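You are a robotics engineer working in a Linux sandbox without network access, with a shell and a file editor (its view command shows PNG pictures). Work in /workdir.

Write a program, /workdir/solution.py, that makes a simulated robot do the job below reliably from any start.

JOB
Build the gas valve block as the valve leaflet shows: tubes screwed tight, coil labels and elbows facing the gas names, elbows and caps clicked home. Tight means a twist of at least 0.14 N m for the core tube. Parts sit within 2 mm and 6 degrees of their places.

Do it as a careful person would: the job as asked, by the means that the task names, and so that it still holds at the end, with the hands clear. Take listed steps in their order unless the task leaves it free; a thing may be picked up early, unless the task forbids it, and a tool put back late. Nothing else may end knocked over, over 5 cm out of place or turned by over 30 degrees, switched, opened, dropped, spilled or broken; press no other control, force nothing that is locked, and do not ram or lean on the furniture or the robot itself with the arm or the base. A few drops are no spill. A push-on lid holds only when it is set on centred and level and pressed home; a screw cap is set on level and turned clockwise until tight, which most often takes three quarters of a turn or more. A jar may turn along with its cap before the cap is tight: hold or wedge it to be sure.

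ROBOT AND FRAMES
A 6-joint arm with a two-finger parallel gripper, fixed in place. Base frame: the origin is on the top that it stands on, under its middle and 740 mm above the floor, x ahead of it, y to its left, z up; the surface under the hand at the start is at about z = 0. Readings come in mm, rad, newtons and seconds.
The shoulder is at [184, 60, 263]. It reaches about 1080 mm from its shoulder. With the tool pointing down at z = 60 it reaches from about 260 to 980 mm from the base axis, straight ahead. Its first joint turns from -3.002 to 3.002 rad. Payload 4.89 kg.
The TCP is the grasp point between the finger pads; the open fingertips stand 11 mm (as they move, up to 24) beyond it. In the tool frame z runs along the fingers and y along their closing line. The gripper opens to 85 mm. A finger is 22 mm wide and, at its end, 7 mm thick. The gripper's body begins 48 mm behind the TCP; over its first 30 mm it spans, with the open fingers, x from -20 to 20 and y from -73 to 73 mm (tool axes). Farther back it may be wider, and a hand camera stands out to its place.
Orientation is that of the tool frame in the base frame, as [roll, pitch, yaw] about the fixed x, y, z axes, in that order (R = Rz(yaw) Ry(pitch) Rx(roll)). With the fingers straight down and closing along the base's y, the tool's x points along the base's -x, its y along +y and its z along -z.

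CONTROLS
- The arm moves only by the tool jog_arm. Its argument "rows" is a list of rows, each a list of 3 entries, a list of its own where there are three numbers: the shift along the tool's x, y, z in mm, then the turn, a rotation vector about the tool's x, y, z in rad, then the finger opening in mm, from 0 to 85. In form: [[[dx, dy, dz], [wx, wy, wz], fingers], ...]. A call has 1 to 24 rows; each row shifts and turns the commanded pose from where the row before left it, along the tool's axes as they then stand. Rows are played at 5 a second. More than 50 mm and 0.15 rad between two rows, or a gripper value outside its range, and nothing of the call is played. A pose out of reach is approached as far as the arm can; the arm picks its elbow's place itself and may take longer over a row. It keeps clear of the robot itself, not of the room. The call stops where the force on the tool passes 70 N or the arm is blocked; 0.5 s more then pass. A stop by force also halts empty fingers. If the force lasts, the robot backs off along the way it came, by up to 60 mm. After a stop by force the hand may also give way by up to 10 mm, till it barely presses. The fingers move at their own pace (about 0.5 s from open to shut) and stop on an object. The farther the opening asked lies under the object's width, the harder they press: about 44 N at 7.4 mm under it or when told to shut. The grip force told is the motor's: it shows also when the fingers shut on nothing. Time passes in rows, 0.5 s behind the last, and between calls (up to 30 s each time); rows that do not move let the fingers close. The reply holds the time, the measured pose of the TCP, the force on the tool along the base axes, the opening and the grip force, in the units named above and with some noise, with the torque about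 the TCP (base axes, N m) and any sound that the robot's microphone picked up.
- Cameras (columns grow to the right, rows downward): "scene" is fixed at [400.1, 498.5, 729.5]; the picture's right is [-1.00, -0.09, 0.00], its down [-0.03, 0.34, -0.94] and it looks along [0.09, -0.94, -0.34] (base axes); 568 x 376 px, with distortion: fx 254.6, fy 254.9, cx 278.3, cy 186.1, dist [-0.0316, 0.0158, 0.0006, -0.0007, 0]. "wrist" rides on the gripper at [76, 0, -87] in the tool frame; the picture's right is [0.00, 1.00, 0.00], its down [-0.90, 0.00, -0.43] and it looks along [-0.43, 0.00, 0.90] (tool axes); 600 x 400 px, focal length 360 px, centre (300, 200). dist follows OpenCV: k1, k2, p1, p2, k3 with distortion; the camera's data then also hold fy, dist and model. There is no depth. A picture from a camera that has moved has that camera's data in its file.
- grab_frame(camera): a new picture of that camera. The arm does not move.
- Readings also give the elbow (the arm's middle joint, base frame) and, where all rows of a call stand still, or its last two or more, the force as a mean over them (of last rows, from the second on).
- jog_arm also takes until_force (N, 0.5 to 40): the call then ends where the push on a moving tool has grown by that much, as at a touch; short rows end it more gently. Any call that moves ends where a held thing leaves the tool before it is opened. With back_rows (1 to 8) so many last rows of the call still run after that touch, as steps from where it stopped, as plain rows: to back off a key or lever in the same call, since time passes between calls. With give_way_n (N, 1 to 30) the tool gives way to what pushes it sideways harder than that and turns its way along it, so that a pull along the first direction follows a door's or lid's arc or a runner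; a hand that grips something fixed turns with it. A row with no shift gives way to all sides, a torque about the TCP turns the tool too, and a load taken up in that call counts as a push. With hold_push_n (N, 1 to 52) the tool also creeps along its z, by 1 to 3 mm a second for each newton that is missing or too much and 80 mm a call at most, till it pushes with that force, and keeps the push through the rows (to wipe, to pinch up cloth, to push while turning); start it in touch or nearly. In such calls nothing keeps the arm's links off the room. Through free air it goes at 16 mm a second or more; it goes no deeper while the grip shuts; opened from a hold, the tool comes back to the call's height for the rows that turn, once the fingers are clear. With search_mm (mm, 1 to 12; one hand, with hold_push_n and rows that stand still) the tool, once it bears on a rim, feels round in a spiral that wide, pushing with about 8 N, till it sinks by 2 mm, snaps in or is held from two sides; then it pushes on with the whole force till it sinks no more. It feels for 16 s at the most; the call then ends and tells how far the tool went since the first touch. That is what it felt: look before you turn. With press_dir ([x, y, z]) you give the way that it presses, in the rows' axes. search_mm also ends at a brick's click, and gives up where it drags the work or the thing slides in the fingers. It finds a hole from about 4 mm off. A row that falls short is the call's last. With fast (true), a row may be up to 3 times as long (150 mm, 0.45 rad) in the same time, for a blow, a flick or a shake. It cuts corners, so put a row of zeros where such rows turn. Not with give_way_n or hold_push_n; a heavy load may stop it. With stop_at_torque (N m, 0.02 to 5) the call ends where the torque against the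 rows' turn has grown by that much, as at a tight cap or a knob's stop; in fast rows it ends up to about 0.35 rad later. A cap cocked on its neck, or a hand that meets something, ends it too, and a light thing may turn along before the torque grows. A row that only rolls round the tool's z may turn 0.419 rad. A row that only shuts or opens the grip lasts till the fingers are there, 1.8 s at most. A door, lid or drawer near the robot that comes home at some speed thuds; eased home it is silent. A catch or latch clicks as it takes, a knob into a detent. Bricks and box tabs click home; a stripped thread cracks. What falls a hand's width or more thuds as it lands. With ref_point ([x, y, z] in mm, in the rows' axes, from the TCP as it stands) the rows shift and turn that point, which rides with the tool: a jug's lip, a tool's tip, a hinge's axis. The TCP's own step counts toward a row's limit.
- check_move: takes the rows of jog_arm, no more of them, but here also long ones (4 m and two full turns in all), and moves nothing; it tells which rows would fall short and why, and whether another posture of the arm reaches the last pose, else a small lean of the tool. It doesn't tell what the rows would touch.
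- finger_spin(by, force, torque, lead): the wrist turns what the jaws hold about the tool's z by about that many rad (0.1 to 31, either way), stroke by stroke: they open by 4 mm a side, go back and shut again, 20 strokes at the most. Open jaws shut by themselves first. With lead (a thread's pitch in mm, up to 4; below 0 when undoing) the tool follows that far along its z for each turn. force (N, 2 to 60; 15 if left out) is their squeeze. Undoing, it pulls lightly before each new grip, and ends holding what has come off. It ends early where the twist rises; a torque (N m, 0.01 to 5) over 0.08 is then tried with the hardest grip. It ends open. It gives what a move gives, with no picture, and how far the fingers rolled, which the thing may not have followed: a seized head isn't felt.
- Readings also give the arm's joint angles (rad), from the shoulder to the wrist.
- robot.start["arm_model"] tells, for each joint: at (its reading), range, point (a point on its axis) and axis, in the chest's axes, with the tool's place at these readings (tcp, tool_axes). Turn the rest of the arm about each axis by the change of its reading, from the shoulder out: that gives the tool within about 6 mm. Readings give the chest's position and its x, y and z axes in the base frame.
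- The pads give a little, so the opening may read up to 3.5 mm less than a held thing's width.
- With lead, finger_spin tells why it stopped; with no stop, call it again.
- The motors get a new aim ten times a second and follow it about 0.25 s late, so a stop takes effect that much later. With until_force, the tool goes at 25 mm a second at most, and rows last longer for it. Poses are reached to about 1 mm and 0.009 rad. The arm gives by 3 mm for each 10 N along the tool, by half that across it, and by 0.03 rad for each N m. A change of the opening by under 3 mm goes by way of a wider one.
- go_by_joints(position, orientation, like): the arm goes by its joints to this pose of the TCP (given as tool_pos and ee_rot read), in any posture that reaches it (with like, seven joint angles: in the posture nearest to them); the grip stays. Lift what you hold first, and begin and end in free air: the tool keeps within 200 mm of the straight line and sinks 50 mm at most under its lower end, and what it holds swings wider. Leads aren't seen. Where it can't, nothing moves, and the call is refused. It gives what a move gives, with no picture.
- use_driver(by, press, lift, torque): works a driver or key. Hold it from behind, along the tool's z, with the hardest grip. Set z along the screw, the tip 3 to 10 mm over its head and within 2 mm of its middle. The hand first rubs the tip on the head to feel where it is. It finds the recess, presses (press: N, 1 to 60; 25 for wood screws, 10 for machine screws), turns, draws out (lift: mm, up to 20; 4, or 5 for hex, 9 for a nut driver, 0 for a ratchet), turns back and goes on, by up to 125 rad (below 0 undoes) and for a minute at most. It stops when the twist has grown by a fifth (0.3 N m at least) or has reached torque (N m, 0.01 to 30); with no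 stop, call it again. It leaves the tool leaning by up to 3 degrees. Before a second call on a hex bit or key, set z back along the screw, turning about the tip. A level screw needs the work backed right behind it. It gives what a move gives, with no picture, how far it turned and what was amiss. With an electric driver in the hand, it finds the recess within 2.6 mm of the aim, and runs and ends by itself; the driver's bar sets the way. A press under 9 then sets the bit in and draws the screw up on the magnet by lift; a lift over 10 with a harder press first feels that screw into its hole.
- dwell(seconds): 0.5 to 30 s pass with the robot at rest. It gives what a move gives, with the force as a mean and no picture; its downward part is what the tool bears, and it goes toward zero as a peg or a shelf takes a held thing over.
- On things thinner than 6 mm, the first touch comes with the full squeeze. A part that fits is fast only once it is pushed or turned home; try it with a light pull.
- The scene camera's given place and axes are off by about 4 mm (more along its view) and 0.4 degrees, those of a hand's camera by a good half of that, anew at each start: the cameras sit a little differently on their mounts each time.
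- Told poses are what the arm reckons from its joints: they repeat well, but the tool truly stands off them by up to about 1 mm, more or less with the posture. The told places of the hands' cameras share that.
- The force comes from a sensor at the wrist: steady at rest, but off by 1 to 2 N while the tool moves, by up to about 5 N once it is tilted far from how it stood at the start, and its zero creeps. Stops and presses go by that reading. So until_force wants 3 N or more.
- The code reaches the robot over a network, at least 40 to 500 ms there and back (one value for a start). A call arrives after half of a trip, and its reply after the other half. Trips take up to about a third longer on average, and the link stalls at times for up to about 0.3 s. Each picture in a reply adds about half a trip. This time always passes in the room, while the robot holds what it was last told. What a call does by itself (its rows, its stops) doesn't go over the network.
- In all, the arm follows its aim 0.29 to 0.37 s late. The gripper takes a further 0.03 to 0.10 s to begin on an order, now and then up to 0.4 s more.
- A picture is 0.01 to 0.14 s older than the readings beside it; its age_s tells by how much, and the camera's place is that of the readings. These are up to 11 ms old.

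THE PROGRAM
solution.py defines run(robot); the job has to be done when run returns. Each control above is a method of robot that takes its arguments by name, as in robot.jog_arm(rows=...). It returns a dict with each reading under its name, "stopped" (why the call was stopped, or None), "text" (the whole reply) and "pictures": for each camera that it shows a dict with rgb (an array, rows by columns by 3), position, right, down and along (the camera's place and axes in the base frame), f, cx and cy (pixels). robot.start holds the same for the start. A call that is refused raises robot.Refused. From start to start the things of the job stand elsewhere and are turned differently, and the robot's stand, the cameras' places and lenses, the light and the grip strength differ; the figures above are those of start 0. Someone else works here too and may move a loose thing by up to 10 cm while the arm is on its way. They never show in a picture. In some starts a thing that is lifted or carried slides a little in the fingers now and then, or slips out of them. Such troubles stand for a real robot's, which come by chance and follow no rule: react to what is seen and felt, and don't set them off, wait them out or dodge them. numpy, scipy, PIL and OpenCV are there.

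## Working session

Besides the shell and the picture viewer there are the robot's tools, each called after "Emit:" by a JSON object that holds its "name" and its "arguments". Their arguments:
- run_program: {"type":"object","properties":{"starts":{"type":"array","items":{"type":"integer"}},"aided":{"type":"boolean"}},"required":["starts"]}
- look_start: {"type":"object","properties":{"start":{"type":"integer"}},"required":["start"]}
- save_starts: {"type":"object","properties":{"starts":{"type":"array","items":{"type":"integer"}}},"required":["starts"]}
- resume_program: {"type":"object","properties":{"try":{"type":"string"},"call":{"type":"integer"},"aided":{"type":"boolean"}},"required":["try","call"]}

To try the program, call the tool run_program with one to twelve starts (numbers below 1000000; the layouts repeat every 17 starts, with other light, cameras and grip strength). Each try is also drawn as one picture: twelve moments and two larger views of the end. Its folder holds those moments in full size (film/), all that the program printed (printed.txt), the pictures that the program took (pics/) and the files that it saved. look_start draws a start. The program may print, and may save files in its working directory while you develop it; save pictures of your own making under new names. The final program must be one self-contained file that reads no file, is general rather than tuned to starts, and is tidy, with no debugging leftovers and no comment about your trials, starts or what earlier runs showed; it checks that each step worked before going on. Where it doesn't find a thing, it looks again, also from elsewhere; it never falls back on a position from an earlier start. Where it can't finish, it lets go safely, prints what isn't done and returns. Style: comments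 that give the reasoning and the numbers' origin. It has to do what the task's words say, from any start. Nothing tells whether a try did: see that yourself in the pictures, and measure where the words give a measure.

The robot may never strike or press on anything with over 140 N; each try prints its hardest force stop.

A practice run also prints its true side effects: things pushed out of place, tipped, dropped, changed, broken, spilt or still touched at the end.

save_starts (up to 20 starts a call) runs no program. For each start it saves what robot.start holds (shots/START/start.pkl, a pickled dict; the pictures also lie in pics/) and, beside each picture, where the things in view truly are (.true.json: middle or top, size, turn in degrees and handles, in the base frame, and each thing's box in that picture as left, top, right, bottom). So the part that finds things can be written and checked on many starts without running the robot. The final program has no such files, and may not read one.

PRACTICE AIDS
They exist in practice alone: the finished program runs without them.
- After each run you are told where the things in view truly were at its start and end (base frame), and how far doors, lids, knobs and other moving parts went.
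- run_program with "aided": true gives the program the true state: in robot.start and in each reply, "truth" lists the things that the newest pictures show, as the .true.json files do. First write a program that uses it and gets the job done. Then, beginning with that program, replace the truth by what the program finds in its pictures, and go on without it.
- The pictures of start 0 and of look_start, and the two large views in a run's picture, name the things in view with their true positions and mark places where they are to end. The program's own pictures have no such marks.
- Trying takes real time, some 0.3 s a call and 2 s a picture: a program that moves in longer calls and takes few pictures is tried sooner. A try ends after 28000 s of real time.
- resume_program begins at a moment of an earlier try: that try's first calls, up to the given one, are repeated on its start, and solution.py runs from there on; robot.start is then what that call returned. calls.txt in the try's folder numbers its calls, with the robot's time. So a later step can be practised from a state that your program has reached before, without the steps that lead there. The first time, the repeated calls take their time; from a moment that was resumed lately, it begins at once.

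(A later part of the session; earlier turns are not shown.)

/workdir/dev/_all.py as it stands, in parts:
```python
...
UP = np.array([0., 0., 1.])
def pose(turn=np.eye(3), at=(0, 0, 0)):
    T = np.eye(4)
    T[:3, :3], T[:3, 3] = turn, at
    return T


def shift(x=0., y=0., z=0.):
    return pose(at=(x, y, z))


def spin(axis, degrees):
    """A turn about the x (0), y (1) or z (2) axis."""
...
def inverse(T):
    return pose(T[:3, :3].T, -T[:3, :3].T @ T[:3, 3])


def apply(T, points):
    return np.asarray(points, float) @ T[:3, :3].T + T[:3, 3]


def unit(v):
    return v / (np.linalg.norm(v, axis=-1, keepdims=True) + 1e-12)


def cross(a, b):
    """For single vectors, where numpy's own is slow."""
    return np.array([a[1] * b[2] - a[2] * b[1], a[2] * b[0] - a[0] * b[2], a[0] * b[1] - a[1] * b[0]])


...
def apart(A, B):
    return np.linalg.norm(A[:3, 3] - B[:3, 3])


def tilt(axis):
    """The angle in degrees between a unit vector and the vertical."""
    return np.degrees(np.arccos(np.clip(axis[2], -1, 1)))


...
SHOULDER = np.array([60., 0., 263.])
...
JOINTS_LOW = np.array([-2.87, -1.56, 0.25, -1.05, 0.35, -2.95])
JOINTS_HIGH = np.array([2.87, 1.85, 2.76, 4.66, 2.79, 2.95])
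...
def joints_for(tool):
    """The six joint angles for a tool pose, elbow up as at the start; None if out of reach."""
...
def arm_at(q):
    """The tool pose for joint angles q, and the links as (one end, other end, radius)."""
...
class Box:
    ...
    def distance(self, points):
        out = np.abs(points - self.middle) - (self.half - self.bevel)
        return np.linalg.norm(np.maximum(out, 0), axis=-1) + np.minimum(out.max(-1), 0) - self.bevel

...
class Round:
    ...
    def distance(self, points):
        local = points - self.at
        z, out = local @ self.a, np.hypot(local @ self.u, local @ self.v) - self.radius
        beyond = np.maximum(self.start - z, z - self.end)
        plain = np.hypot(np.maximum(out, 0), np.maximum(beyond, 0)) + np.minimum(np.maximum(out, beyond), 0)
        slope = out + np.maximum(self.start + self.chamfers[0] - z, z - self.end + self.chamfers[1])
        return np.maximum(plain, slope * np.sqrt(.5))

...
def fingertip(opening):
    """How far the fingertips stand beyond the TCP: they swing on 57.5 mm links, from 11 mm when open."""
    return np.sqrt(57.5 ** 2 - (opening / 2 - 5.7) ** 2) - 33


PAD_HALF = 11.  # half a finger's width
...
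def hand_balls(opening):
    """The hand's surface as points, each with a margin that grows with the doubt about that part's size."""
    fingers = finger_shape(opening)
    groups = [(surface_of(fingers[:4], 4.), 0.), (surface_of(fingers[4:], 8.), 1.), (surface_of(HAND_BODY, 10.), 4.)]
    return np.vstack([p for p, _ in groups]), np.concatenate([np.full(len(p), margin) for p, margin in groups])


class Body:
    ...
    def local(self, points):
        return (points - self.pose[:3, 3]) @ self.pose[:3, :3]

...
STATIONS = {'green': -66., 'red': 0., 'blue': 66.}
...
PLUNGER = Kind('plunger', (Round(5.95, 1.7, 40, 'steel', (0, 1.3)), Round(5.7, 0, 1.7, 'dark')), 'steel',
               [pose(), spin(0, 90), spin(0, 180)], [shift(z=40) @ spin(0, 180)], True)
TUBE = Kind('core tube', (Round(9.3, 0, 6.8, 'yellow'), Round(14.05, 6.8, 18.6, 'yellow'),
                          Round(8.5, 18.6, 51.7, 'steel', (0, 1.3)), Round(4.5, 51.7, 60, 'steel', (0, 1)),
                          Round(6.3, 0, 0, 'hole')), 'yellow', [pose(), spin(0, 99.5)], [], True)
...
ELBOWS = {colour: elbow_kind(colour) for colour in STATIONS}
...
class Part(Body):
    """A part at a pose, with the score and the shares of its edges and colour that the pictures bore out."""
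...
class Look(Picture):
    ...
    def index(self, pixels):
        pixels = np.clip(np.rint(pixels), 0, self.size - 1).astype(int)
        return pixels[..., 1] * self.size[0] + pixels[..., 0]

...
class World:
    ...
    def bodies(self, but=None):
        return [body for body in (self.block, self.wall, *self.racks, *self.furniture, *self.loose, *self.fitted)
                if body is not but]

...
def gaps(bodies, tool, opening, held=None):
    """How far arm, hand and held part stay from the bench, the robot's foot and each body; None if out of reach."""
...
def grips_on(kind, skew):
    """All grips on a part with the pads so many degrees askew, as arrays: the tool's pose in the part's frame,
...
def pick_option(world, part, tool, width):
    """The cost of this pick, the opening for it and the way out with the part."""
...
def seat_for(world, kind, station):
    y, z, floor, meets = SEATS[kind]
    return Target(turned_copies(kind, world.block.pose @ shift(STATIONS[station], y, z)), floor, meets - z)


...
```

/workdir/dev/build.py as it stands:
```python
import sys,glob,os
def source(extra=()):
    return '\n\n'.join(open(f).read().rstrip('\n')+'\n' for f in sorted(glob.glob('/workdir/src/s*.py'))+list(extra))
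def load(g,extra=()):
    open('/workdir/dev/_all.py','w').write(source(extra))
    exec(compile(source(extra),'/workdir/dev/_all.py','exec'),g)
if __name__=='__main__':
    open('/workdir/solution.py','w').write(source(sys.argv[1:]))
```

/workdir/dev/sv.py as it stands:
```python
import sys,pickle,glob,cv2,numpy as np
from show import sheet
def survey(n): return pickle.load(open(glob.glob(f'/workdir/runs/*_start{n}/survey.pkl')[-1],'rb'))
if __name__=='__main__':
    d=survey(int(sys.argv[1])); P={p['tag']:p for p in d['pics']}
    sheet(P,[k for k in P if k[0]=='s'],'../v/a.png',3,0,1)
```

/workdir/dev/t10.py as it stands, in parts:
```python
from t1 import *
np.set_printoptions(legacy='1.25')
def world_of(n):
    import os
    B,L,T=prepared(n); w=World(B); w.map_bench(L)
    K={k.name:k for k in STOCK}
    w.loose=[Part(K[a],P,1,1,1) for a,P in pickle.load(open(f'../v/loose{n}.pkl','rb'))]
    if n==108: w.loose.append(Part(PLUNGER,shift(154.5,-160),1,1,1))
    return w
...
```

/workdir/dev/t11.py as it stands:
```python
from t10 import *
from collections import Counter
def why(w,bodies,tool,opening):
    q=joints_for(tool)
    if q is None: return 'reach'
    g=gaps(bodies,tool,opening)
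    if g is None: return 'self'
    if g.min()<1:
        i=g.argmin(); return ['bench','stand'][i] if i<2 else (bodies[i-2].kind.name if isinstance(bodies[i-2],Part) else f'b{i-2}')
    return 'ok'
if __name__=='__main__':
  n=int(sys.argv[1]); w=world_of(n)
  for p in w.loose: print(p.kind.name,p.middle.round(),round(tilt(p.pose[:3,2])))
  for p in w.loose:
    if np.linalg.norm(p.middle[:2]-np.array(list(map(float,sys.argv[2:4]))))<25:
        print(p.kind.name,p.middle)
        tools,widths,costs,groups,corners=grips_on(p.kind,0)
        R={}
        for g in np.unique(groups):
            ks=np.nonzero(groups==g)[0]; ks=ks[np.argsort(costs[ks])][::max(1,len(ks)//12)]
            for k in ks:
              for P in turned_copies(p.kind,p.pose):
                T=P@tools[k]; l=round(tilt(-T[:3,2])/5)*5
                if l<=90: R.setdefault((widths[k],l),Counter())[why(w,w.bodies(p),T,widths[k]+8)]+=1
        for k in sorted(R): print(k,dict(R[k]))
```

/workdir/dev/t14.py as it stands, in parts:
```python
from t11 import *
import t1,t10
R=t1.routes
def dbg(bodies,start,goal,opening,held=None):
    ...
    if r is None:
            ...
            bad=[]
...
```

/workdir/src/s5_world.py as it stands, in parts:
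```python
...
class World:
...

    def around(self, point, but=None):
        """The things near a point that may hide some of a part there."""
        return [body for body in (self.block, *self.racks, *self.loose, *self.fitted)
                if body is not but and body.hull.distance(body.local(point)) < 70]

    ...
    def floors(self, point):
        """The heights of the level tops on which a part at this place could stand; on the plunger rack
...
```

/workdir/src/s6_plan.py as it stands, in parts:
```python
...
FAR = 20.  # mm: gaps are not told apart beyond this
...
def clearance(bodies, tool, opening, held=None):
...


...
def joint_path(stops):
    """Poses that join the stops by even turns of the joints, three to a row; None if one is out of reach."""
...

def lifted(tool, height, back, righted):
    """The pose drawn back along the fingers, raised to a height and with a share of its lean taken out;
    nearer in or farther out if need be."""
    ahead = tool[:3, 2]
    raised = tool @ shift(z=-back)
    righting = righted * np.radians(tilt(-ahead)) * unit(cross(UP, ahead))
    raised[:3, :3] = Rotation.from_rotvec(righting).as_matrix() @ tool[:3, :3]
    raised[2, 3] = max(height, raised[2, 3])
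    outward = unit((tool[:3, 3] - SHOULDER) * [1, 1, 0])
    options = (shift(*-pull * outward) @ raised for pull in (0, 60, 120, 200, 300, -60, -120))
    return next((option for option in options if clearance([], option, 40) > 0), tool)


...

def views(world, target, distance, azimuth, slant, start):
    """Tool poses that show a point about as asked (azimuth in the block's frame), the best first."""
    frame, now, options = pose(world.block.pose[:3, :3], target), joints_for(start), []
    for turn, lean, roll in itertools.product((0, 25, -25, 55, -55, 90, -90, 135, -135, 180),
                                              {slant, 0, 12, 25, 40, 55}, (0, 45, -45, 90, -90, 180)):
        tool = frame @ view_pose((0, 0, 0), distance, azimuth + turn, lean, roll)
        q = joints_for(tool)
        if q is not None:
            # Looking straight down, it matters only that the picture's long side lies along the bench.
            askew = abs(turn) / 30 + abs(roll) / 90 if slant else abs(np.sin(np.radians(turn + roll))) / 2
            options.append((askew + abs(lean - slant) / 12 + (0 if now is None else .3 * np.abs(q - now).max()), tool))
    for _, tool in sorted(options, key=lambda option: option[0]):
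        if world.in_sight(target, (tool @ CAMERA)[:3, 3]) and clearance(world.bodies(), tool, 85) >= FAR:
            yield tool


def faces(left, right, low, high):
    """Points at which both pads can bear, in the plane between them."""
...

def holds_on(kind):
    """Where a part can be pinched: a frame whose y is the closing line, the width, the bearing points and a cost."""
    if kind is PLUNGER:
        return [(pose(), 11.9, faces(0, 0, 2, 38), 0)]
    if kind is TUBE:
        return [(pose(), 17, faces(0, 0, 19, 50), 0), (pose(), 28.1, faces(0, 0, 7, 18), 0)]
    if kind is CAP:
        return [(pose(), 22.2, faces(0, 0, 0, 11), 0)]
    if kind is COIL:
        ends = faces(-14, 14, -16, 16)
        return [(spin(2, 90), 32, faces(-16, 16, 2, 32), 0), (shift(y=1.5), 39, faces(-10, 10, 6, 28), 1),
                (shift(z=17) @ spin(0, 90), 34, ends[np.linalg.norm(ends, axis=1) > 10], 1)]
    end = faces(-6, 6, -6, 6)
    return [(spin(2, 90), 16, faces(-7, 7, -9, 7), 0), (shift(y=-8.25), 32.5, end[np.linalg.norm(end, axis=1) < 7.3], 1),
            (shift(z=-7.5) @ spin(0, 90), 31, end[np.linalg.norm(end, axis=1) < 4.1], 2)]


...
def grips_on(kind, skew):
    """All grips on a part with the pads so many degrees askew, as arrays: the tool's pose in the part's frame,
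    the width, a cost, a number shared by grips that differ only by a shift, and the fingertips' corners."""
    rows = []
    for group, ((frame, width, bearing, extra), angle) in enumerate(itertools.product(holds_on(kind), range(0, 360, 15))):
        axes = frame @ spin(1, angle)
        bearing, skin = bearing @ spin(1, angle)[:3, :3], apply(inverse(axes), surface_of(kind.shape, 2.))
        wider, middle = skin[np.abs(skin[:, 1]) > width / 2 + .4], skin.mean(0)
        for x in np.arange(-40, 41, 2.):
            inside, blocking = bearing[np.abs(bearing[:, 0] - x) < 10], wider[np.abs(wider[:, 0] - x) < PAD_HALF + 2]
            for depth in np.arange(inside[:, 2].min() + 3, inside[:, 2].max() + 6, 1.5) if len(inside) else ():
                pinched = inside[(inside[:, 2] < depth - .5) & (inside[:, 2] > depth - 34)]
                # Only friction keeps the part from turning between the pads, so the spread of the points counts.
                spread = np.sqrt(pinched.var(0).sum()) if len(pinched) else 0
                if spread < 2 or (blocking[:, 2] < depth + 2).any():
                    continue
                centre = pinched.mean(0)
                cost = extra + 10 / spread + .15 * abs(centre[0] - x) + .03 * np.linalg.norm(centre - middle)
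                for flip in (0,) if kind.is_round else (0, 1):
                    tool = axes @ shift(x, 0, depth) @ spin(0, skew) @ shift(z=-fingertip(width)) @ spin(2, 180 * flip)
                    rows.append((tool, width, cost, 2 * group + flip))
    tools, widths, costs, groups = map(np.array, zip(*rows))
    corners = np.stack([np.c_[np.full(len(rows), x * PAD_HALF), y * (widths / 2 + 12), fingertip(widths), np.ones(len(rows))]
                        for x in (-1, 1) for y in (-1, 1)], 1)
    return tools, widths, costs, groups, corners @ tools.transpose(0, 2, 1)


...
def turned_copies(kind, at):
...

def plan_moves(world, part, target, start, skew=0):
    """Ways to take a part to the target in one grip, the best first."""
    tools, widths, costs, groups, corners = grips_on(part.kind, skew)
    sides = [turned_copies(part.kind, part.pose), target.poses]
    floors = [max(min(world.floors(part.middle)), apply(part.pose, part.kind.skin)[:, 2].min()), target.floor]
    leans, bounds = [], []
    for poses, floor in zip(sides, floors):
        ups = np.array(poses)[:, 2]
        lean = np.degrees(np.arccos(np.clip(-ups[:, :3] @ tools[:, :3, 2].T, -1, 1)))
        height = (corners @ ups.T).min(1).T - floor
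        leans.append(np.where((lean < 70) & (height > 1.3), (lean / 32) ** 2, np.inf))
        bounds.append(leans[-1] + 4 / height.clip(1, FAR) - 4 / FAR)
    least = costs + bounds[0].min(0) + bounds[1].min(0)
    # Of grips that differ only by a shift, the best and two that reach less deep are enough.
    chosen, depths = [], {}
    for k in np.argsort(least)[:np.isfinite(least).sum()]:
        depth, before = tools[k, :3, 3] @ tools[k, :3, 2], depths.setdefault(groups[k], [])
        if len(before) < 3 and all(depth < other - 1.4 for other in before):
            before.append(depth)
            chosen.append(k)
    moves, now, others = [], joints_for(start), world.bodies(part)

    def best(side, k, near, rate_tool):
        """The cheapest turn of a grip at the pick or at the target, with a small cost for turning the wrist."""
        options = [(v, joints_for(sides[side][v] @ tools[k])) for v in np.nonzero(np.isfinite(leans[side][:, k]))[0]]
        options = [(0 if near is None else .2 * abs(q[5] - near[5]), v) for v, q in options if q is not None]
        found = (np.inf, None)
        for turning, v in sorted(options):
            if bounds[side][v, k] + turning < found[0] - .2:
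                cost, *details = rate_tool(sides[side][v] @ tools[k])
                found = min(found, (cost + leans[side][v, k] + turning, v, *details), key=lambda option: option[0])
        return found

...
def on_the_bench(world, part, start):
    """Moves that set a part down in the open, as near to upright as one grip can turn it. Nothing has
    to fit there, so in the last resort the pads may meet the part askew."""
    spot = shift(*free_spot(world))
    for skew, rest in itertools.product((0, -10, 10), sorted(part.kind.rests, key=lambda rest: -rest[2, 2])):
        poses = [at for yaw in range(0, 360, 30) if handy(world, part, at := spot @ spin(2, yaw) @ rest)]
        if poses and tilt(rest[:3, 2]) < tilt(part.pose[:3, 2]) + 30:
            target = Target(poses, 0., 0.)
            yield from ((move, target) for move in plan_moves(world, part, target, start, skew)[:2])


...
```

```bash
cd /workdir/dev && export OMP_NUM_THREADS=1 && cat > t15.py <<'E'
from t11 import *
for n,c in ((104,'green'),(113,'red')):
    w=world_of(n); p=[x for x in w.loose if x.kind is ELBOWS[c]][0]; Bi=inverse(w.block.pose)
    w.loose=[x for x in w.loose if x.kind not in (PLUNGER,TUBE)]
    print((Bi@p.pose).round(2)[:3]); print('leaflet',(Bi@w.furniture[0].pose).round(2)[:2],'robot',Bi[:3,3],[(x.kind.name,apply(Bi,x.middle)) for x in w.loose if x is not p and apart(x.pose,p.pose)<120],[apply(Bi,r.pose[:3,3]) for r in w.racks])
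    for skew in (0,-10,10):
      tools,widths,costs,groups,corners=grips_on(p.kind,skew)
      for g in np.unique(groups):
        ks=np.nonzero(groups==g)[0]; h=(corners[ks]@p.pose[2]).min(1)
        if not (h>1.3).any(): continue
        k=ks[h>1.3][np.argmin(costs[ks][h>1.3])]; T=p.pose@tools[k]
        if tilt(-T[:3,2])>65: continue
        q=joints_for(T)
        if q is None: continue
        links=arm_at(q)[1]
        print(skew,widths[k],round(tilt(-T[:3,2])),(Bi@T)[:3,2],q[2].round(2),[round(min(w.furniture[0].distance(np.linspace(a,b,8)))-r) for a,b,r in links[2:]],round(w.furniture[0].distance(apply(T,hand_balls(40)[0])).min()),[why(w,w.bodies(p),T@shift(z=-b),widths[k]+8)[:4] for b in (0,30,60)],why(w,w.bodies(p),shift(z=55)@T,widths[k]))
E
python t15.py
```

```text
[[  -0.      0.99   -0.14 -286.45]
 [  -0.     -0.14   -0.99  102.51]
 [  -1.      0.      0.      7.93]]
leaflet [[  1.    -0.05  -0.   -98.76]
 [  0.05   1.    -0.   171.49]] robot [ 550.93 -238.3    -0.07] [('blue elbow', array([-361.91,   12.56,    9.69]))] [array([-235.2 ,    2.16,    0.  ]), array([231.57,  -9.91,   0.  ])]
0 32.5 30 [-0.07 -0.49 -0.87] 0.47 [-25, -36, -6, -4] -44 ['b4', 'b4', 'b4'] b4
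0 32.5 30 [-0.07 -0.49 -0.87] 0.47 [-25, -36, -6, -4] -8 ['b4', 'b4', 'b4'] b4
0 32.5 15 [-0.04 -0.26 -0.97] 0.7 [26, 15, 59, 44] -22 ['b4', 'b4', 'b4'] b4
0 32.5 15 [-0.04 -0.26 -0.97] 0.7 [26, 15, 59, 44] 21 ['b2', 'ok', 'ok'] ok
0 32.5 0 [-0. -0. -1.] 0.84 [72, 61, 121, 84] 4 ['b2', 'ok', 'ok'] ok
0 32.5 0 [-0. -0. -1.] 0.84 [72, 61, 121, 84] 44 ['b2', 'ok', 'ok'] ok
0 32.5 15 [ 0.04  0.26 -0.97] 0.93 [114, 102, 178, 122] 37 ['b2', 'ok', 'ok'] ok
0 32.5 15 [ 0.04  0.26 -0.97] 0.93 [114, 102, 178, 122] 44 ['b2', 'ok', 'ok'] ok
0 32.5 30 [ 0.07  0.49 -0.87] 0.97 [145, 132, 222, 151] 43 ['b2', 'ok', 'ok'] ok
0 32.5 30 [ 0.07  0.49 -0.87] 0.97 [145, 132, 222, 151] 43 ['b2', 'ok', 'ok'] ok
0 32.5 45 [ 0.1   0.7  -0.71] 0.97 [164, 151, 252, 171] 47 ['b2', 'ok', 'ok'] ok
0 32.5 45 [ 0.1   0.7  -0.71] 0.97 [164, 151, 252, 171] 47 ['b2', 'b2', 'ok'] ok
0 32.5 60 [ 0.12  0.86 -0.5 ] 0.91 [160, 146, 257, 172] 43 ['b2', 'self', 'self'] ok
0 32.5 60 [ 0.12  0.86 -0.5 ] 0.91 [160, 146, 257, 172] 43 ['self', 'self', 'self'] self
0 31.0 60 [-0.86  0.12 -0.5 ] 1.49 [8, -2, 96, 68] 7 ['b0', 'b0', 'b0'] b0
0 31.0 60 [-0.86  0.12 -0.5 ] 1.49 [8, -2, 96, 68] 7 ['b0', 'b0', 'b0'] b0
0 31.0 45 [-0.7   0.1  -0.71] 1.48 [40, 30, 115, 79] 13 ['b2', 'ok', 'ok'] ok
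0 31.0 45 [-0.7   0.1  -0.71] 1.48 [40, 30, 115, 79] 13 ['b2', 'ok', 'ok'] ok
0 31.0 30 [-0.49  0.07 -0.87] 1.38 [61, 51, 124, 85] 18 ['b2', 'ok', 'ok'] ok
0 31.0 30 [-0.49  0.07 -0.87] 1.38 [61, 51, 124, 85] 18 ['b2', 'ok', 'ok'] ok
0 31.0 15 [-0.26  0.04 -0.97] 1.19 [71, 60, 125, 85] 18 ['b2', 'ok', 'ok'] ok
0 31.0 15 [-0.26  0.04 -0.97] 1.19 [71, 60, 125, 85] 18 ['b2', 'ok', 'ok'] ok
0 31.0 0 [-0. -0. -1.] 0.87 [69, 58, 117, 80] 13 ['b2', 'ok', 'ok'] ok
0 31.0 0 [-0. -0. -1.] 0.87 [69, 58, 117, 80] 13 ['b2', 'ok', 'ok'] ok
0 31.0 15 [ 0.26 -0.04 -0.97] 0.27 [59, 48, 102, 70] 8 ['b2', 'reac', 'reac'] reach
0 31.0 15 [ 0.26 -0.04 -0.97] 0.27 [59, 48, 102, 70] 8 ['b2', 'reac', 'reac'] reach
-10 32.5 10 [ 0.17 -0.02 -0.98] 0.49 [68, 57, 114, 80] 3 ['b2', 'ok', 'ok'] ok
-10 32.5 10 [ 0.17 -0.02 -0.98] 0.49 [68, 57, 114, 80] 44 ['b2', 'ok', 'ok'] ok
-10 32.5 18 [ 0.21  0.23 -0.95] 0.63 [111, 98, 169, 116] 33 ['b2', 'ok', 'ok'] ok
-10 32.5 18 [ 0.21  0.23 -0.95] 0.63 [111, 98, 169, 116] 42 ['b2', 'ok', 'ok'] ok
-10 32.5 31 [ 0.24  0.46 -0.85] 0.7 [145, 132, 214, 147] 43 ['b2', 'ok', 'ok'] ok
-10 32.5 31 [ 0.24  0.46 -0.85] 0.7 [145, 132, 214, 147] 43 ['b2', 'ok', 'ok'] ok
-10 32.5 46 [ 0.27  0.66 -0.7 ] 0.71 [159, 146, 235, 159] 38 ['b2', 'ok', 'ok'] ok
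-10 32.5 46 [ 0.27  0.66 -0.7 ] 0.71 [159, 146, 235, 159] 38 ['b2', 'ok', 'ok'] ok
-10 32.5 61 [ 0.29  0.82 -0.49] 0.68 [166, 152, 247, 166] 40 ['b2', 'ok', 'ok'] ok
-10 32.5 61 [ 0.29  0.82 -0.49] 0.68 [166, 152, 247, 166] 40 ['benc', 'benc', 'benc'] ok
-10 31.0 61 [-0.87 -0.05 -0.49] 1.45 [-18, -27, 57, 42] -6 ['benc', 'b0', 'b0'] b4
-10 31.0 61 [-0.87 -0.05 -0.49] 1.45 [-18, -27, 57, 42] -6 ['b0', 'b0', 'b0'] b4
-10 31.0 31 [-0.51 -0.1  -0.85] 1.32 [34, 24, 83, 58] 3 ['b2', 'ok', 'ok'] ok
-10 31.0 31 [-0.51 -0.1  -0.85] 1.32 [34, 24, 83, 58] 3 ['b2', 'ok', 'ok'] ok
-10 31.0 18 [-0.28 -0.14 -0.95] 1.1 [42, 31, 84, 59] 3 ['b2', 'ok', 'ok'] ok
-10 31.0 18 [-0.28 -0.14 -0.95] 1.1 [42, 31, 84, 59] 3 ['b2', 'ok', 'ok'] ok
-10 31.0 10 [-0.02 -0.17 -0.98] 0.79 [40, 29, 77, 54] -1 ['b2', 'ok', 'ok'] ok
-10 31.0 10 [-0.02 -0.17 -0.98] 0.79 [40, 29, 77, 54] -1 ['b2', 'ok', 'ok'] ok
10 32.5 46 [-0.27 -0.66 -0.7 ] 0.62 [-68, -77, -61, -65] -58 ['b4', 'b4', 'b4'] b4
10 32.5 46 [-0.27 -0.66 -0.7 ] 0.62 [-68, -77, -61, -65] -36 ['b4', 'b4', 'b4'] b4
10 32.5 31 [-0.24 -0.46 -0.85] 0.82 [-18, -28, 2, 5] -43 ['b4', 'b4', 'b4'] b4
10 32.5 31 [-0.24 -0.46 -0.85] 0.82 [-18, -28, 2, 5] -3 ['b4', 'b4', 'b4'] b4
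10 32.5 18 [-0.21 -0.23 -0.95] 0.97 [32, 22, 69, 51] -18 ['b4', 'b4', 'b4'] ok
10 32.5 18 [-0.21 -0.23 -0.95] 0.97 [32, 22, 69, 51] 28 ['b2', 'ok', 'ok'] ok
10 32.5 10 [-0.17  0.02 -0.98] 1.07 [76, 65, 129, 90] 9 ['b2', 'ok', 'ok'] ok
10 32.5 10 [-0.17  0.02 -0.98] 1.07 [76, 65, 129, 90] 44 ['b2', 'ok', 'ok'] ok
10 32.5 18 [-0.14  0.28 -0.95] 1.14 [115, 102, 184, 127] 43 ['b2', 'ok', 'ok'] ok
10 32.5 18 [-0.14  0.28 -0.95] 1.14 [115, 102, 184, 127] 46 ['b2', 'ok', 'ok'] ok
10 32.5 31 [-0.1   0.51 -0.85] 1.16 [145, 132, 230, 157] 51 ['b2', 'ok', 'ok'] ok
10 32.5 31 [-0.1   0.51 -0.85] 1.16 [145, 132, 230, 157] 51 ['b2', 'ok', 'ok'] ok
10 32.5 46 [-0.07  0.71 -0.7 ] 1.14 [153, 140, 251, 169] 47 ['b2', 'ok', 'ok'] ok
10 32.5 46 [-0.07  0.71 -0.7 ] 1.14 [153, 140, 251, 169] 47 ['b2', 'b2', 'ok'] ok
10 32.5 61 [-0.05  0.87 -0.49] 1.05 [150, 137, 262, 176] 49 ['b2', 'b2', 'ok'] ok
10 32.5 61 [-0.05  0.87 -0.49] 1.05 [150, 137, 262, 176] 49 ['self', 'self', 'self'] self
10 31.0 61 [-0.82  0.29 -0.49] 1.51 [35, 25, 128, 95] 24 ['b0', 'b0', 'b0'] b0
10 31.0 61 [-0.82  0.29 -0.49] 1.51 [35, 25, 128, 95] 24 ['b0', 'b0', 'b0'] b0
10 31.0 31 [-0.46  0.24 -0.85] 1.4 [87, 76, 164, 112] 29 ['b2', 'ok', 'ok'] ok
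10 31.0 31 [-0.46  0.24 -0.85] 1.4 [87, 76, 164, 112] 29 ['b2', 'ok', 'ok'] ok
10 31.0 18 [-0.23  0.21 -0.95] 1.21 [98, 86, 164, 112] 28 ['b2', 'ok', 'ok'] ok
10 31.0 18 [-0.23  0.21 -0.95] 1.21 [98, 86, 164, 112] 28 ['b2', 'ok', 'ok'] ok
10 31.0 10 [ 0.02  0.17 -0.98] 0.94 [100, 88, 157, 107] 27 ['b2', 'ok', 'ok'] ok
10 31.0 10 [ 0.02  0.17 -0.98] 0.94 [100, 88, 157, 107] 27 ['b2', 'ok', 'ok'] ok
10 31.0 18 [ 0.28  0.14 -0.95] 0.5 [93, 81, 143, 99] 26 ['b2', 'ok', 'ok'] ok
10 31.0 18 [ 0.28  0.14 -0.95] 0.5 [93, 81, 143, 99] 26 ['b2', 'ok', 'ok'] ok
[[  -0.     -0.96    0.26 -252.76]
 [   0.     -0.26   -0.96  201.18]
 [   1.      0.      0.      8.06]]
leaflet [[  1.     0.02   0.     7.44]
 [ -0.02   1.    -0.   164.  ]] robot [ 649.92 -238.21    0.06] [('blue elbow', array([-290.82,  169.31,    9.82]))] [array([-225.37,   17.21,    0.  ]), array([244.21,  54.48,   0.  ])]
0 32.5 60 [-0.23  0.84 -0.5 ] 0.45 [43, 29, 155, 88] -12 ['b0', 'b0', 'b2'] ok
0 32.5 60 [-0.23  0.84 -0.5 ] 0.45 [43, 29, 155, 88] -12 ['b0', 'b0', 'ok'] ok
0 32.5 45 [-0.19  0.68 -0.71] 0.58 [56, 42, 166, 87] -10 ['b2', 'b2', 'ok'] ok
0 32.5 45 [-0.19  0.68 -0.71] 0.58 [56, 42, 166, 87] -10 ['b4', 'ok', 'ok'] ok
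0 32.5 30 [-0.13  0.48 -0.87] 0.45 [43, 29, 137, 67] -11 ['b4', 'b4', 'ok'] ok
0 32.5 30 [-0.13  0.48 -0.87] 0.45 [43, 29, 137, 67] -11 ['b4', 'b4', 'ok'] ok
0 31.0 60 [-0.84 -0.23 -0.5 ] 0.76 [-117, -125, -78, -74] -66 ['b4', 'b4', 'b4'] b4
0 31.0 60 [-0.84 -0.23 -0.5 ] 0.76 [-117, -125, -78, -74] -66 ['b4', 'b4', 'b4'] b4
0 31.0 45 [-0.68 -0.19 -0.71] 0.75 [-113, -109, -43, -51] -59 ['b4', 'b4', 'b4'] b4
0 31.0 45 [-0.68 -0.19 -0.71] 0.75 [-113, -109, -43, -51] -55 ['b4', 'b4', 'b4'] b4
0 31.0 30 [-0.48 -0.13 -0.87] 0.58 [-78, -89, -12, -32] -59 ['b4', 'b4', 'b4'] b4
0 31.0 30 [-0.48 -0.13 -0.87] 0.58 [-78, -89, -12, -32] -41 ['b4', 'b4', 'b4'] b4
-10 32.5 61 [-0.39  0.78 -0.49] 0.68 [25, 11, 137, 79] -17 ['b0', 'b0', 'b0'] b0
-10 32.5 61 [-0.39  0.78 -0.49] 0.68 [25, 11, 137, 79] -17 ['b0', 'b0', 'b0'] b0
-10 32.5 46 [-0.35  0.63 -0.7 ] 0.76 [32, 18, 144, 72] -18 ['b4', 'b4', 'ok'] b4
-10 32.5 46 [-0.35  0.63 -0.7 ] 0.76 [32, 18, 144, 72] -18 ['b4', 'b4', 'ok'] b4
-10 32.5 31 [-0.3   0.43 -0.85] 0.73 [28, 15, 126, 61] -19 ['b4', 'b4', 'ok'] b4
-10 32.5 31 [-0.3   0.43 -0.85] 0.73 [28, 15, 126, 61] -19 ['b4', 'b4', 'ok'] b4
-10 32.5 18 [-0.23  0.2  -0.95] 0.51 [1, -11, 82, 31] -25 ['b4', 'b4', 'b4'] b4
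-10 32.5 18 [-0.23  0.2  -0.95] 0.51 [1, -11, 82, 31] -25 ['b4', 'b4', 'b4'] b4
-10 31.0 61 [-0.78 -0.39 -0.49] 0.61 [-101, -116, -111, -109] -74 ['b4', 'b4', 'b4'] b4
-10 31.0 61 [-0.78 -0.39 -0.49] 0.61 [-101, -116, -111, -109] -74 ['b4', 'b4', 'b4'] b4
10 31.0 61 [-0.87 -0.06 -0.49] 0.86 [-121, -118, -39, -47] -56 ['b4', 'b4', 'b4'] b4
10 31.0 61 [-0.87 -0.06 -0.49] 0.86 [-121, -118, -39, -47] -56 ['b4', 'b4', 'b4'] b4
10 31.0 31 [-0.52  0.04 -0.85] 0.74 [-51, -62, 29, -4] -49 ['b4', 'b4', 'b4'] b4
10 31.0 31 [-0.52  0.04 -0.85] 0.74 [-51, -62, 29, -4] -23 ['b4', 'b4', 'b4'] b4
10 31.0 18 [-0.29  0.1  -0.95] 0.38 [-20, -33, 56, 14] -36 ['b4', 'b4', 'b4'] b4
10 31.0 18 [-0.29  0.1  -0.95] 0.38 [-20, -33, 56, 14] -7 ['b4', 'b4', 'b4'] b4
```

```bash
cd /workdir && export OMP_NUM_THREADS=1 && python - <<'E'
s=open('src/s6_plan.py').read()
s=s.replace('''(shift(z=-7.5) @ spin(0, 90), 31, end[np.linalg.norm(end, axis=1) < 4.1], 2)]''','''(shift(z=-7.5) @ spin(0, 90), 31, end[np.linalg.norm(end, axis=1) < 4.1], 2), (pose(), 7.8, faces(0, 0, -22, -11), 3)]''')
s=s.replace('''    corners = np.stack([np.c_[np.full(len(rows), x * PAD_HALF), y * (widths / 2 + 12), fingertip(widths), np.ones(len(rows))]
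                        for x in (-1, 1) for y in (-1, 1)], 1)
''','''    corners = np.stack([np.c_[np.full(len(rows), x), side * (widths / 2 + out), fingertip(widths), np.ones(len(rows))]
                        for x in (-PAD_HALF, PAD_HALF) for side in (-1, 1) for out in (0, 12)], 1)
''')
old=s[s.index("    floors = [max(min(world.floors"):s.index("    least = costs +")]
new='''    floors = [max(min(world.floors(part.middle)), apply(part.pose, part.kind.skin)[:, 2].min()), target.floor]
    # The lean and the room under the fingertips, for every turn of every grip, give a quick lower bound of its cost.
    ups = [np.array(poses)[:, 2] for poses in sides]
    leans = [np.degrees(np.arccos(np.clip(-up[:, :3] @ tools[:, :3, 2].T, -1, 1))) for up in ups]
    rooms = [np.where(lean < 70, (corners @ up.T).min(1).T - floor, 0) for up, lean, floor in zip(ups, leans, floors)]
    v, k = np.nonzero((rooms[0] > 1.3) & (rooms[1] > 1.3).any(0))
    tips = (corners[k] @ np.array(sides[0])[v].transpose(0, 2, 1))[..., :3]
    for body in world.around(part.middle, part, 35):
        rooms[0][v, k] = np.minimum(rooms[0][v, k], body.distance(tips).min(1))
    leans = [(lean / 32) ** 2 for lean in leans]
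    bounds = [np.where(room > 1.3, lean + 4 / room.clip(1, FAR) - 4 / FAR, np.inf) for lean, room in zip(leans, rooms)]
'''
s=s.replace(old,new).replace("np.nonzero(np.isfinite(leans[side][:, k]))","np.nonzero(np.isfinite(bounds[side][:, k]))")
open('src/s6_plan.py','w').write(s)
s=open('src/s5_world.py').read()
s=s.replace('''    def around(self, point, but=None):
        """The things near a point that may hide some of a part there."""''','''    def around(self, point, but=None, within=70):
        """The things near a point; by default those that may hide some of a part there."""''').replace("body.hull.distance(body.local(point)) < 70]","body.hull.distance(body.local(point)) < within]")
open('src/s5_world.py','w').write(s)
E
cd dev; python t14.py 104 113 105 > /tmp/a & (sleep 2; python t14.py 108 >/tmp/b); wait; cat /tmp/a /tmp/b | sed 's/cap 7\.[0-9] w22+16 l0\/0 |//g' | cut -c1-400 | tail -50
```

```text
104 30 s core 3.6 w17+16 l0/0 | gree BENCH 6.9 w32+16 l0/0 | gree 11.8 w32+16 l30/60 | red  BENCH 4.6 w32+16 l0/0 | red  15.2 w32+16 l60/30 | blue PORT-150 5.2 w16+16 l8/45 | blue 8.4 w16+16 l0/0 |   cap 13.6 w22+16 l45/45 aside |
113 31 s plun 4.0 w12+16 l15/15 | core 3.6 w17+16 l0/0 | core 3.7 w17+16 l0/0 | gree PORT45 13.2 w32+16 l45/45 | gree 3.9 w16+16 l0/0 sw | blue BENCH 4.1 w16+16 l24/24 | 
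   NONE red elbow tilt 90 [450. 896.   8.] [-247.  211.    8.]
 blue 4.4 w16+16 l37/0 |  cap 8.0 w22+16 l0/0 | cap 8.5 w22+16 l0/0 |
FAIL [13.5, 5.7] [-0.66  0.44  1.75  2.19  1.57  0.39] [-1.54  0.34  2.26  2.59  1.57  1.25] [ 616.69 -259.32  177.26] [ 208.2  -440.32   87.75]
FAIL [13.5, 13.5] [-1.68  0.55  2.2   3.09  1.99 -2.27] [-2.15  1.04  1.13  1.17  1.17  0.25] [  38.11 -537.02   83.28] [ -55.39 -591.     54.72]Traceback (most recent call last):
  File "/workdir/dev/t14.py", line 21, in <module>
    exec(src)
    ~~~~^^^^^
  File "<string>", line 21, in <module>
  File "/workdir/dev/t14.py", line 9, in dbg
    vias = [[]] + [[lifted(start, height, first), lifted(goal, height, last)] for first, last in ((0, 0), (80, 80)) for height in (110,210, 450)]
                    ~~~~~~^^^^^^^^^^^^^^^^^^^^^^
TypeError: lifted() missing 1 required positional argument: 'righted'
Traceback (most recent call last):
  File "/workdir/dev/t14.py", line 21, in <module>
    exec(src)
    ~~~~^^^^^
  File "<string>", line 21, in <module>
  File "/workdir/dev/t14.py", line 9, in dbg
    vias = [[]] + [[lifted(start, height, first), lifted(goal, height, last)] for first, last in ((0, 0), (80, 80)) for height in (110,210, 450)]
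                    ~~~~~~^^^^^^^^^^^^^^^^^^^^^^
TypeError: lifted() missing 1 required positional argument: 'righted'
```

```bash
cd /workdir && export OMP_NUM_THREADS=1 && python - <<'E'
s=open('src/s6_plan.py').read()
old=s[s.index("def lifted"):s.index("def views")]
new='''def lifted(tool, height, righted):
    """The pose raised to a height and with a share of its lean taken out; nearer in or farther out if need be."""
    ahead, outward = tool[:3, 2], unit((tool[:3, 3] - SHOULDER) * [1, 1, 0])
    righting = Rotation.from_rotvec(righted * np.radians(tilt(-ahead)) * unit(cross(UP, ahead)))
    raised = pose(righting.as_matrix() @ tool[:3, :3], (*tool[:2, 3], max(height, tool[2, 3])))
    options = (shift(*-pull * outward) @ raised for pull in (0, 60, 120, 200, 300, -60, -120))
    return next((option for option in options if clearance([], option, 40) > 0), tool)


def detour(start, goal, free):
    """Stops that join two poses by free turns of the joints, found by growing random trees from both."""
    ends, random = [joints_for(start), joints_for(goal)], np.random.default_rng(0)
    trees = [[[end]] for end in ends]

    def grow(tree, toward):
        branch = min(tree, key=lambda branch: np.linalg.norm(branch[-1] - toward))
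        steps = np.linspace(branch[-1], toward, 2 + int(np.abs(toward - branch[-1]) @ [40, 40, 25, 15, 12, 8]))[1:]
        taken = list(itertools.takewhile(lambda q: free(arm_at(q)[0]), steps))
        tree += [branch + taken[-1:]] * bool(taken)
        return len(taken) == len(steps)

    for k in range(600 * all(end is not None for end in ends)):
        near, far = trees[k % 2], trees[1 - k % 2]
        toward = near[random.integers(len(near))][-1] + random.normal(0, [.15, .2, .25, .4, .4, .6])
        grow(near, toward.clip(JOINTS_LOW + .01, JOINTS_HIGH - .01))
        if grow(far, near[-1][-1]):
            return [arm_at(q)[0] for q in trees[0][-1][1:] + trees[1][-1][-2:0:-1]]
    return None


def routes(bodies, start, goal, opening, held=None):
    """Clear ways between two poses, the lowest first: a part that slips out then falls least."""
    ends = [(end, clearance(bodies, end, opening, held)) for end in (start, goal)]

    def free(tool):
        """The arm lags and cuts corners, so it gets 15 mm of room, less only close to a tight end."""
        room = min(15, *(max(gap - 1.5, -3) + .06 * apart(tool, end) for end, gap in ends))
        return clearance(bodies, tool, opening, held) >= room

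    # With a leaning hand the camera may meet the forearm as the wrist rolls; with an upright one it does not.
    for style in [None, *itertools.product((110, 150, 210, 330, 450), (0, 1))]:
        path = joint_path([start, *(lifted(end, *style) for end in (start, goal) if style), goal])
        if path is not None and all(map(free, path[2::3] + path[::3] + path[1::3])):
            yield path[2::3] or [goal]
    stops = detour(start, goal, free)
    if stops is not None:
        yield joint_path([start, *stops, goal])[2::3]


'''
s=s.replace(old,new)
open('src/s6_plan.py','w').write(s)
E
cd dev; cat > t14.py <<'E'
from t11 import *
import t1,t10
R=t1.routes; D=t1.detour
def det(a,b,f):
    t=time.time(); r=D(a,b,f); print('detour',r and len(r),round(time.time()-t,1),r and [x[:3,3].round() for x in r]); return r
t1.detour=det
exec(open('t10.py').read().replace('from t1 import *',''))
E
(python t14.py 105 107 > /tmp/a; python t15.py | grep -A200 'leaflet.*649' | grep ' 7.8 ' >> /tmp/a ) & (sleep 2; python t14.py 108 >/tmp/b); wait; cat /tmp/a /tmp/b | sed 's/cap 7\.[0-9] w22+16 l0\/0 |//g' | cut -c1-500 | tail -50
```

```text
detour 8 0.7 [array([ 599., -168.,  139.]), array([ 563., -228.,  130.]), array([ 432., -393.,  240.]), array([ 354., -259.,  107.]), array([ 276., -316.,   98.]), array([ 140., -355.,   58.]), array([ 170., -433.,   95.]), array([ 116., -414.,   67.])]
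detour 8 0.7 [array([ 168., -359.,   43.]), array([ 264., -226.,   95.]), array([ 196., -425.,  241.]), array([ 672., -250.,  324.]), array([ 654., -388.,  446.]), array([ 486., -560.,  477.]), array([ 491., -374.,  127.]), array([ 567., -402.,  297.])]
105 27 s gree BENCH 5.2 w32+16 l0/0 | gree 12.0 w32+16 l30/60 | red  BENCH 4.4 w32+16 l0/0 | red  15.2 w32+16 l60/30 | blue 4.5 w16+16 l37/0 |   cap 9.2 w22+16 l15/15 |
detour 2 0.2 [array([644.,  17., 115.]), array([473., -24.,  45.])]
detour 4 0.3 [array([573., -75.,  80.]), array([435.,  18.,  92.]), array([624., 220., 196.]), array([643., 203., 139.])]
107 20 s plun 5.6 w12+16 l30/30 | gree 15.1 w32+8 l45/45 | red  BENCH 4.9 w32+16 l0/0 | red  15.6 w32+16 l60/30 | blue 4.3 w16+16 l37/0 | coil 3.7 w39+16 l0/0 |  cap 8.4 w22+16 l0/0 | cap 9.0 w22+16 l15/15 |
detour 5 0.4 [array([ 104., -469.,   43.]), array([  82., -422.,  223.]), array([  25., -669.,  194.]), array([   4., -669.,  231.]), array([ -44., -587.,   42.])]
detour 10 0.5 [array([  57., -557.,   74.]), array([  65., -536.,   68.]), array([   5., -606.,   49.]), array([  27., -690.,  141.]), array([ 245., -363.,   94.]), array([ 257., -341.,   96.]), array([ 227., -404.,   90.]), array([ 229., -400.,   90.]), array([ 235., -391.,   91.]), array([ 224., -415.,   95.])]
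detour 4 0.5 [array([  26., -554.,   45.]), array([364., -39., 252.]), array([ 339., -364.,  211.]), array([ 303., -489.,  257.])]
detour 1 0.3 [array([ 198., -632.,  230.])]
108 45 s plun 8.4 w12+16 l45/45 aside | plun 8.5 w12+16 l45/45 aside | core 3.5 w17+16 l0/0 | gree BENCH 7.7 w32+16 l30/30 | gree PORT135 12.2 w32+16 l60/30 | gree 9.3 w16+16 l0/0 | red  BENCH 8.3 w32+16 l30/30 aside | red  PORT-45 11.8 w32+16 l60/30 | red  4.0 w16+16 l0/0 sw | blue BENCH 5.2 w16+16 l15/15 | blue PORT30 9.0 w16+16 l30/60 | blue 3.1 w16+16 l0/0 sw |   
```

```bash
cd /workdir && export OMP_NUM_THREADS=1 && python - <<'E'
s=open('src/s6_plan.py').read()
s=s.replace(''', (pose(), 7.8, faces(0, 0, -22, -11), 3)]''',']')
old=s[s.index("def detour"):s.index("def routes")]
new='''def detour(start, goal, free, seed):
    """Stops that join two poses by free turns of the joints, found by growing random trees from both."""
    ends, random = [joints_for(start), joints_for(goal)], np.random.default_rng(seed)
    trees = [[[end]] for end in ends]

    def advance(a, b):
        """The last free posture on the way from a to b, in steps of about 20 mm at the hand."""
        steps = np.linspace(a, b, 2 + int(np.abs(b - a) @ [40, 40, 25, 15, 12, 8]))[1:]
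        return [a, *itertools.takewhile(lambda q: free(arm_at(q)[0]), steps)][-1]

    def grow(tree, toward):
        branch = min(tree, key=lambda branch: np.linalg.norm(branch[-1] - toward))
        tree.append(branch + [advance(branch[-1], toward)])
        return tree[-1][-1]

    for k in range(500 * all(end is not None for end in ends)):
        near, far = trees[k % 2], trees[1 - k % 2]
        toward = near[random.integers(len(near))][-1] + random.normal(0, [.15, .2, .25, .4, .4, .6])
        reached = grow(near, toward.clip(JOINTS_LOW + .01, JOINTS_HIGH - .01))
        if np.allclose(grow(far, reached), reached):
            rest, stops = trees[0][-1][1:] + trees[1][-1][::-1], [ends[0]]
            while rest:
                skipped = next((i for i in range(len(rest) - 1, 0, -1) if np.allclose(advance(stops[-1], rest[i]), rest[i])), 0)
                stops, rest = stops + [rest[skipped]], rest[skipped + 1:]
            return [arm_at(q)[0] for q in stops]
    return None


'''
s=s.replace(old,new)
s=s.replace('''    stops = detour(start, goal, free)
    if stops is not None:
        yield joint_path([start, *stops, goal])[2::3]
''','''    for stops in itertools.takewhile(bool, (detour(start, goal, free, seed) for seed in range(3))):
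        yield joint_path(stops)[2::3]
''')
s=s.replace("def plan_moves(world, part, target, start, skew=0):\n    \"\"\"Ways to take a part to the target in one grip, the best first.\"\"\"","def plan_moves(world, part, target, start, skew=0, twist=0):\n    \"\"\"Ways to take a part to the target in one grip, the best first; twist turns the grips about the vertical.\"\"\"")
s=s.replace("sides = [turned_copies(part.kind, part.pose), target.poses]","twisted = shift(*part.middle) @ spin(2, twist) @ shift(*-part.middle) @ part.pose\n    sides = [turned_copies(part.kind, twisted), target.poses]")
s=s.replace('''    for skew, rest in itertools.product((0, -10, 10), sorted(part.kind.rests, key=lambda rest: -rest[2, 2])):''','''    for askew, rest in itertools.product(((0, 0), (-10, 0), (10, 0), (0, -20), (0, 20)),
                                         sorted(part.kind.rests, key=lambda rest: -rest[2, 2])):''').replace("target, start, skew)[:2]","target, start, *askew)[:2]")
open('src/s6_plan.py','w').write(s)
E
cd dev; sed -i 's/def det(a,b,f):/def det(a,b,f,s):/; s/D(a,b,f)/D(a,b,f,s)/' t14.py; python t14.py 113 105 > /tmp/a & (sleep 2; python t14.py 108 >/tmp/b); wait; cat /tmp/a /tmp/b | sed 's/cap 7\.[0-9] w22+16 l0\/0 |//g' | cut -c1-500 | tail -50
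```

```text
113 35 s plun 4.0 w12+16 l15/15 | core 3.6 w17+16 l0/0 | core 3.7 w17+16 l0/0 | gree PORT45 13.2 w32+16 l45/45 | gree 3.9 w16+16 l0/0 sw | blue BENCH 4.1 w16+16 l24/24 | 
   NONE red elbow tilt 90 [450. 896.   8.] [-247.  211.    8.]
 blue 4.4 w16+16 l37/0 |  cap 8.0 w22+16 l0/0 | cap 8.5 w22+16 l0/0 |
detour 4 1.1 [array([ 617., -259.,  177.]), array([ 173., -306.,  153.]), array([ 188., -459.,   76.]), array([ 208., -440.,   88.])]
detour 4 1.4 [array([ 208., -440.,   83.]), array([ 104., -398.,  116.]), array([ 312., -261.,  159.]), array([ 551., -259.,  140.])]
105 22 s gree BENCH 5.2 w32+16 l0/0 | gree 12.0 w32+16 l30/60 | red  BENCH 4.4 w32+16 l0/0 | red  15.2 w32+16 l60/30 | blue 4.5 w16+16 l37/0 |   cap 9.2 w22+16 l15/15 |
detour 3 0.7 [array([  38., -537.,   83.]), array([   4., -669.,  231.]), array([ -55., -591.,   55.])]
detour 3 0.9 [array([ -10., -565.,   80.]), array([  51., -632.,  181.]), array([ 259., -352.,   98.])]
detour 3 0.7 [array([  -6., -573.,   80.]), array([  84., -641.,  200.]), array([ 248., -406.,   98.])]
detour 3 0.5 [array([380., -62.,  91.]), array([ 198., -632.,  230.]), array([  15., -560.,   50.])]
108 44 s plun 8.4 w12+16 l45/45 aside | plun 8.5 w12+16 l45/45 aside | core 3.5 w17+16 l0/0 | gree BENCH 7.7 w32+16 l30/30 | gree PORT135 12.2 w32+16 l60/30 | gree 9.3 w16+16 l0/0 | red  BENCH 8.3 w32+16 l30/30 aside | red  PORT-45 11.8 w32+16 l60/30 | red  4.0 w16+16 l0/0 sw | blue BENCH 5.2 w16+16 l15/15 | blue PORT30 9.0 w16+16 l30/60 | blue 3.1 w16+16 l0/0 sw |   
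```

```bash
cd /workdir/dev && export OMP_NUM_THREADS=1 && cat > t16.py <<'E'
from t11 import *
w=world_of(113); p=[x for x in w.loose if x.kind is ELBOWS['red']][0]; Bi=inverse(w.block.pose)
w.loose=[p]
for s in STATIONS: w.fitted.append(Part(TUBE,seat_for(w,TUBE,s).poses[0]@shift(z=-3)))
res=[]
for twist in (-40,-30,-20,-10,0,10,20,30,40):
  P=shift(*p.middle)@spin(2,twist)@shift(*-p.middle)@p.pose
  for skew in (0,-10,10):
    tools,widths,costs,groups,corners=grips_on(p.kind,skew)
    for g in np.unique(groups):
        ks=np.nonzero(groups==g)[0]; h=(corners[ks]@P[2]).min(1)
        if not (h>1.3).any(): continue
        k=ks[h>1.3][np.argmin(costs[ks][h>1.3])]; T=P@tools[k]
        if tilt(-T[:3,2])>65: continue
        G=[gaps(w.bodies(p),T@shift(z=-b),widths[k]+8) for b in (0,30,60)]
        if any(x is None for x in G): continue
        G=np.min(G,0); res.append((G[1:].min(),twist,skew,widths[k],round(tilt(-T[:3,2])),G.round(),round(clearance([p],T,widths[k]+8),1),round(clearance([p],T,widths[k]+16),1),pick_option(w,p,T,widths[k])[:2]))
for r in sorted(res,key=lambda r:-r[0])[:16]: print(*r)
E
python t16.py
```

```text
-4.445399626992555 -10 0 32.5 45 [ 2. 20. 20. 20. 20. 20. -4. 20. 20. 20. 20.] 1.9 2.9 (inf, None)
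-8.295815829180613 10 10 32.5 31 [ 2. 20. 20. 20. 12. 20. -8. 20. 20. 20. 20.] 2.0 2.9 (inf, None)
-8.295815829180613 10 10 32.5 31 [ 2. 20. 20. 20. 20. 20. -8. 20. 20. 20. 20.] 2.0 2.9 (inf, None)
-9.872550634024918 10 10 32.5 46 [  2.  20.  20.  20.  20.  20. -10.  20.  10.  20.  20.] 2.1 2.5 (inf, None)
-10.413095443604748 -20 -10 32.5 46 [  2.  20.  20.  20.  20.  20. -10.  20.  14.  20.  20.] 1.2 2.5 (inf, None)
-10.688512510341063 -20 -10 32.5 31 [  2.  20.  20.  20.  20.  20. -11.  20.  20.  20.  20.] 0.4 2.9 (inf, None)
-10.688512510341067 -20 -10 32.5 31 [  2.  20.  20.  20.  12.  20. -11.  20.  20.  20.  20.] 0.4 2.9 (inf, None)
-11.23699857961617 0 0 32.5 45 [  2.  20.  20.  20.  20.  20. -11.  20.   2.  20.  20.] 2.0 2.9 (inf, None)
-12.589479543900877 0 0 32.5 30 [  3.  20.  20.  20.  12.  20. -13.  20.  20.  20.  20.] 2.8 3.8 (inf, None)
-12.589479543900877 0 0 32.5 30 [  3.  20.  20.  20.  20.  20. -13.  20.  20.  20.  20.] 2.8 3.8 (inf, None)
-13.113310164070187 -10 0 32.5 45 [ -2.  20.  20.  20. -13.  20.  -4.  20.  20.  20.  20.] -1.6 -1.6 (inf, None)
-13.113310164070187 0 0 32.5 45 [ -2.  20.  20.  20. -13.  20. -11.  20.   2.  20.  20.] -1.6 -1.6 (inf, None)
-13.347190266148816 -20 -10 32.5 46 [ -2.  20.  20.  20. -13.  20. -10.  20.  14.  20.  20.] -1.7 -1.7 (inf, None)
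-13.347190266148816 10 10 32.5 46 [ -2.  20.  20.  20. -13.  20. -10.  20.  10.  20.  20.] -1.7 -1.7 (inf, None)
-13.571772440928441 20 10 32.5 31 [  2.  20.  20.  20.  12.  20. -14.  20.  20.  20.  20.] 0.4 2.9 (inf, None)
-13.571772440928441 20 10 32.5 31 [  2.  20.  20.  20.  20.  20. -14.  20.  20.  20.  20.] 0.4 2.9 (inf, None)
```

```bash
cd /workdir/dev && export OMP_NUM_THREADS=1 && cat > t17.py <<'E'
from t1 import *
P=pickle.load(open('../runs/009_start7/pics.pkl','rb'))
P.update(pickle.load(open('../runs/007_start7/pics.pkl','rb')))
print([(k,v.get('width')) for k,v in P.items()], list(P.values())[0].keys())
E
python t17.py; cat g1.py
```

```text
[('coil_hand', None), ('coil_over', None), ('coil_done', None), ('cap_hand', None), ('cap_over', None), ('cap_done', None), ('g0', None), ('g1', None), ('g2', None), ('g3', None), ('w85', None), ('w60', None), ('w40', None), ('w20', None), ('w0', None), ('plun_hand', None), ('plun_over', None), ('plun_in', None), ('plun_done', None), ('tube_hand', None), ('tube_over', None), ('tube_on', None), ('tube_tight', None), ('tube_done', None), ('elb_before', None), ('elb_hand', None), ('elb_over', None), ('elb_in', None), ('elb_done', None)] dict_keys(['position', 'right', 'down', 'along', 'f', 'cx', 'cy', 'age_s', 'rgb', 'tool', 'w'])
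from fb import *
Q=pickle.load(open('../runs/009_start7/pics.pkl','rb'))
ims=[]
for n in ('g0','g1','g2','g3'):
    c=Q[n]; k=Pic(c); p,R=c['tool']; print(n,p,np.round(R.T@(k.p-p)),c['w'])
    # rectify onto the tool plane that faces the camera
    e=R.T@(k.p-p); e[2]=0; e=unit(e); u=np.cross([0,0,1],e)
    if n in('g0','g1'): u=np.array([0,1.,0])
    if n=='g2': u=np.array([1.,0,0])
    s=2.2; A_,Z=np.meshgrid(np.arange(-100,130,1/s),np.arange(-300,40,1/s))
    X=p+(A_[...,None]*u+Z[...,None]*np.array([0,0,1.]))@R.T; uv=k.project(X).astype(np.float32)
    im=cv2.remap(c['rgb'][:,:,::-1].copy(),uv[...,0],uv[...,1],cv2.INTER_CUBIC); im=(255*(im/255.)**.6).astype(np.uint8); o=im.copy()
    for a in range(-100,130,20): cv2.line(o,(int((a+100)*s),0),(int((a+100)*s),999),(255,255,0),1); cv2.putText(im,str(a),(int((a+100)*s),12),0,.35,(0,0,255),1)
    for z in range(-300,40,20): cv2.line(o,(0,int((z+300)*s)),(999,int((z+300)*s)),(255,255,0),1); cv2.putText(im,str(z),(0,int((z+300)*s)),0,.35,(0,0,255),1)
    ims.append(cv2.addWeighted(im,.8,o,.2,0))
cv2.imwrite('../v/a.png',np.hstack(ims[:3]))
```

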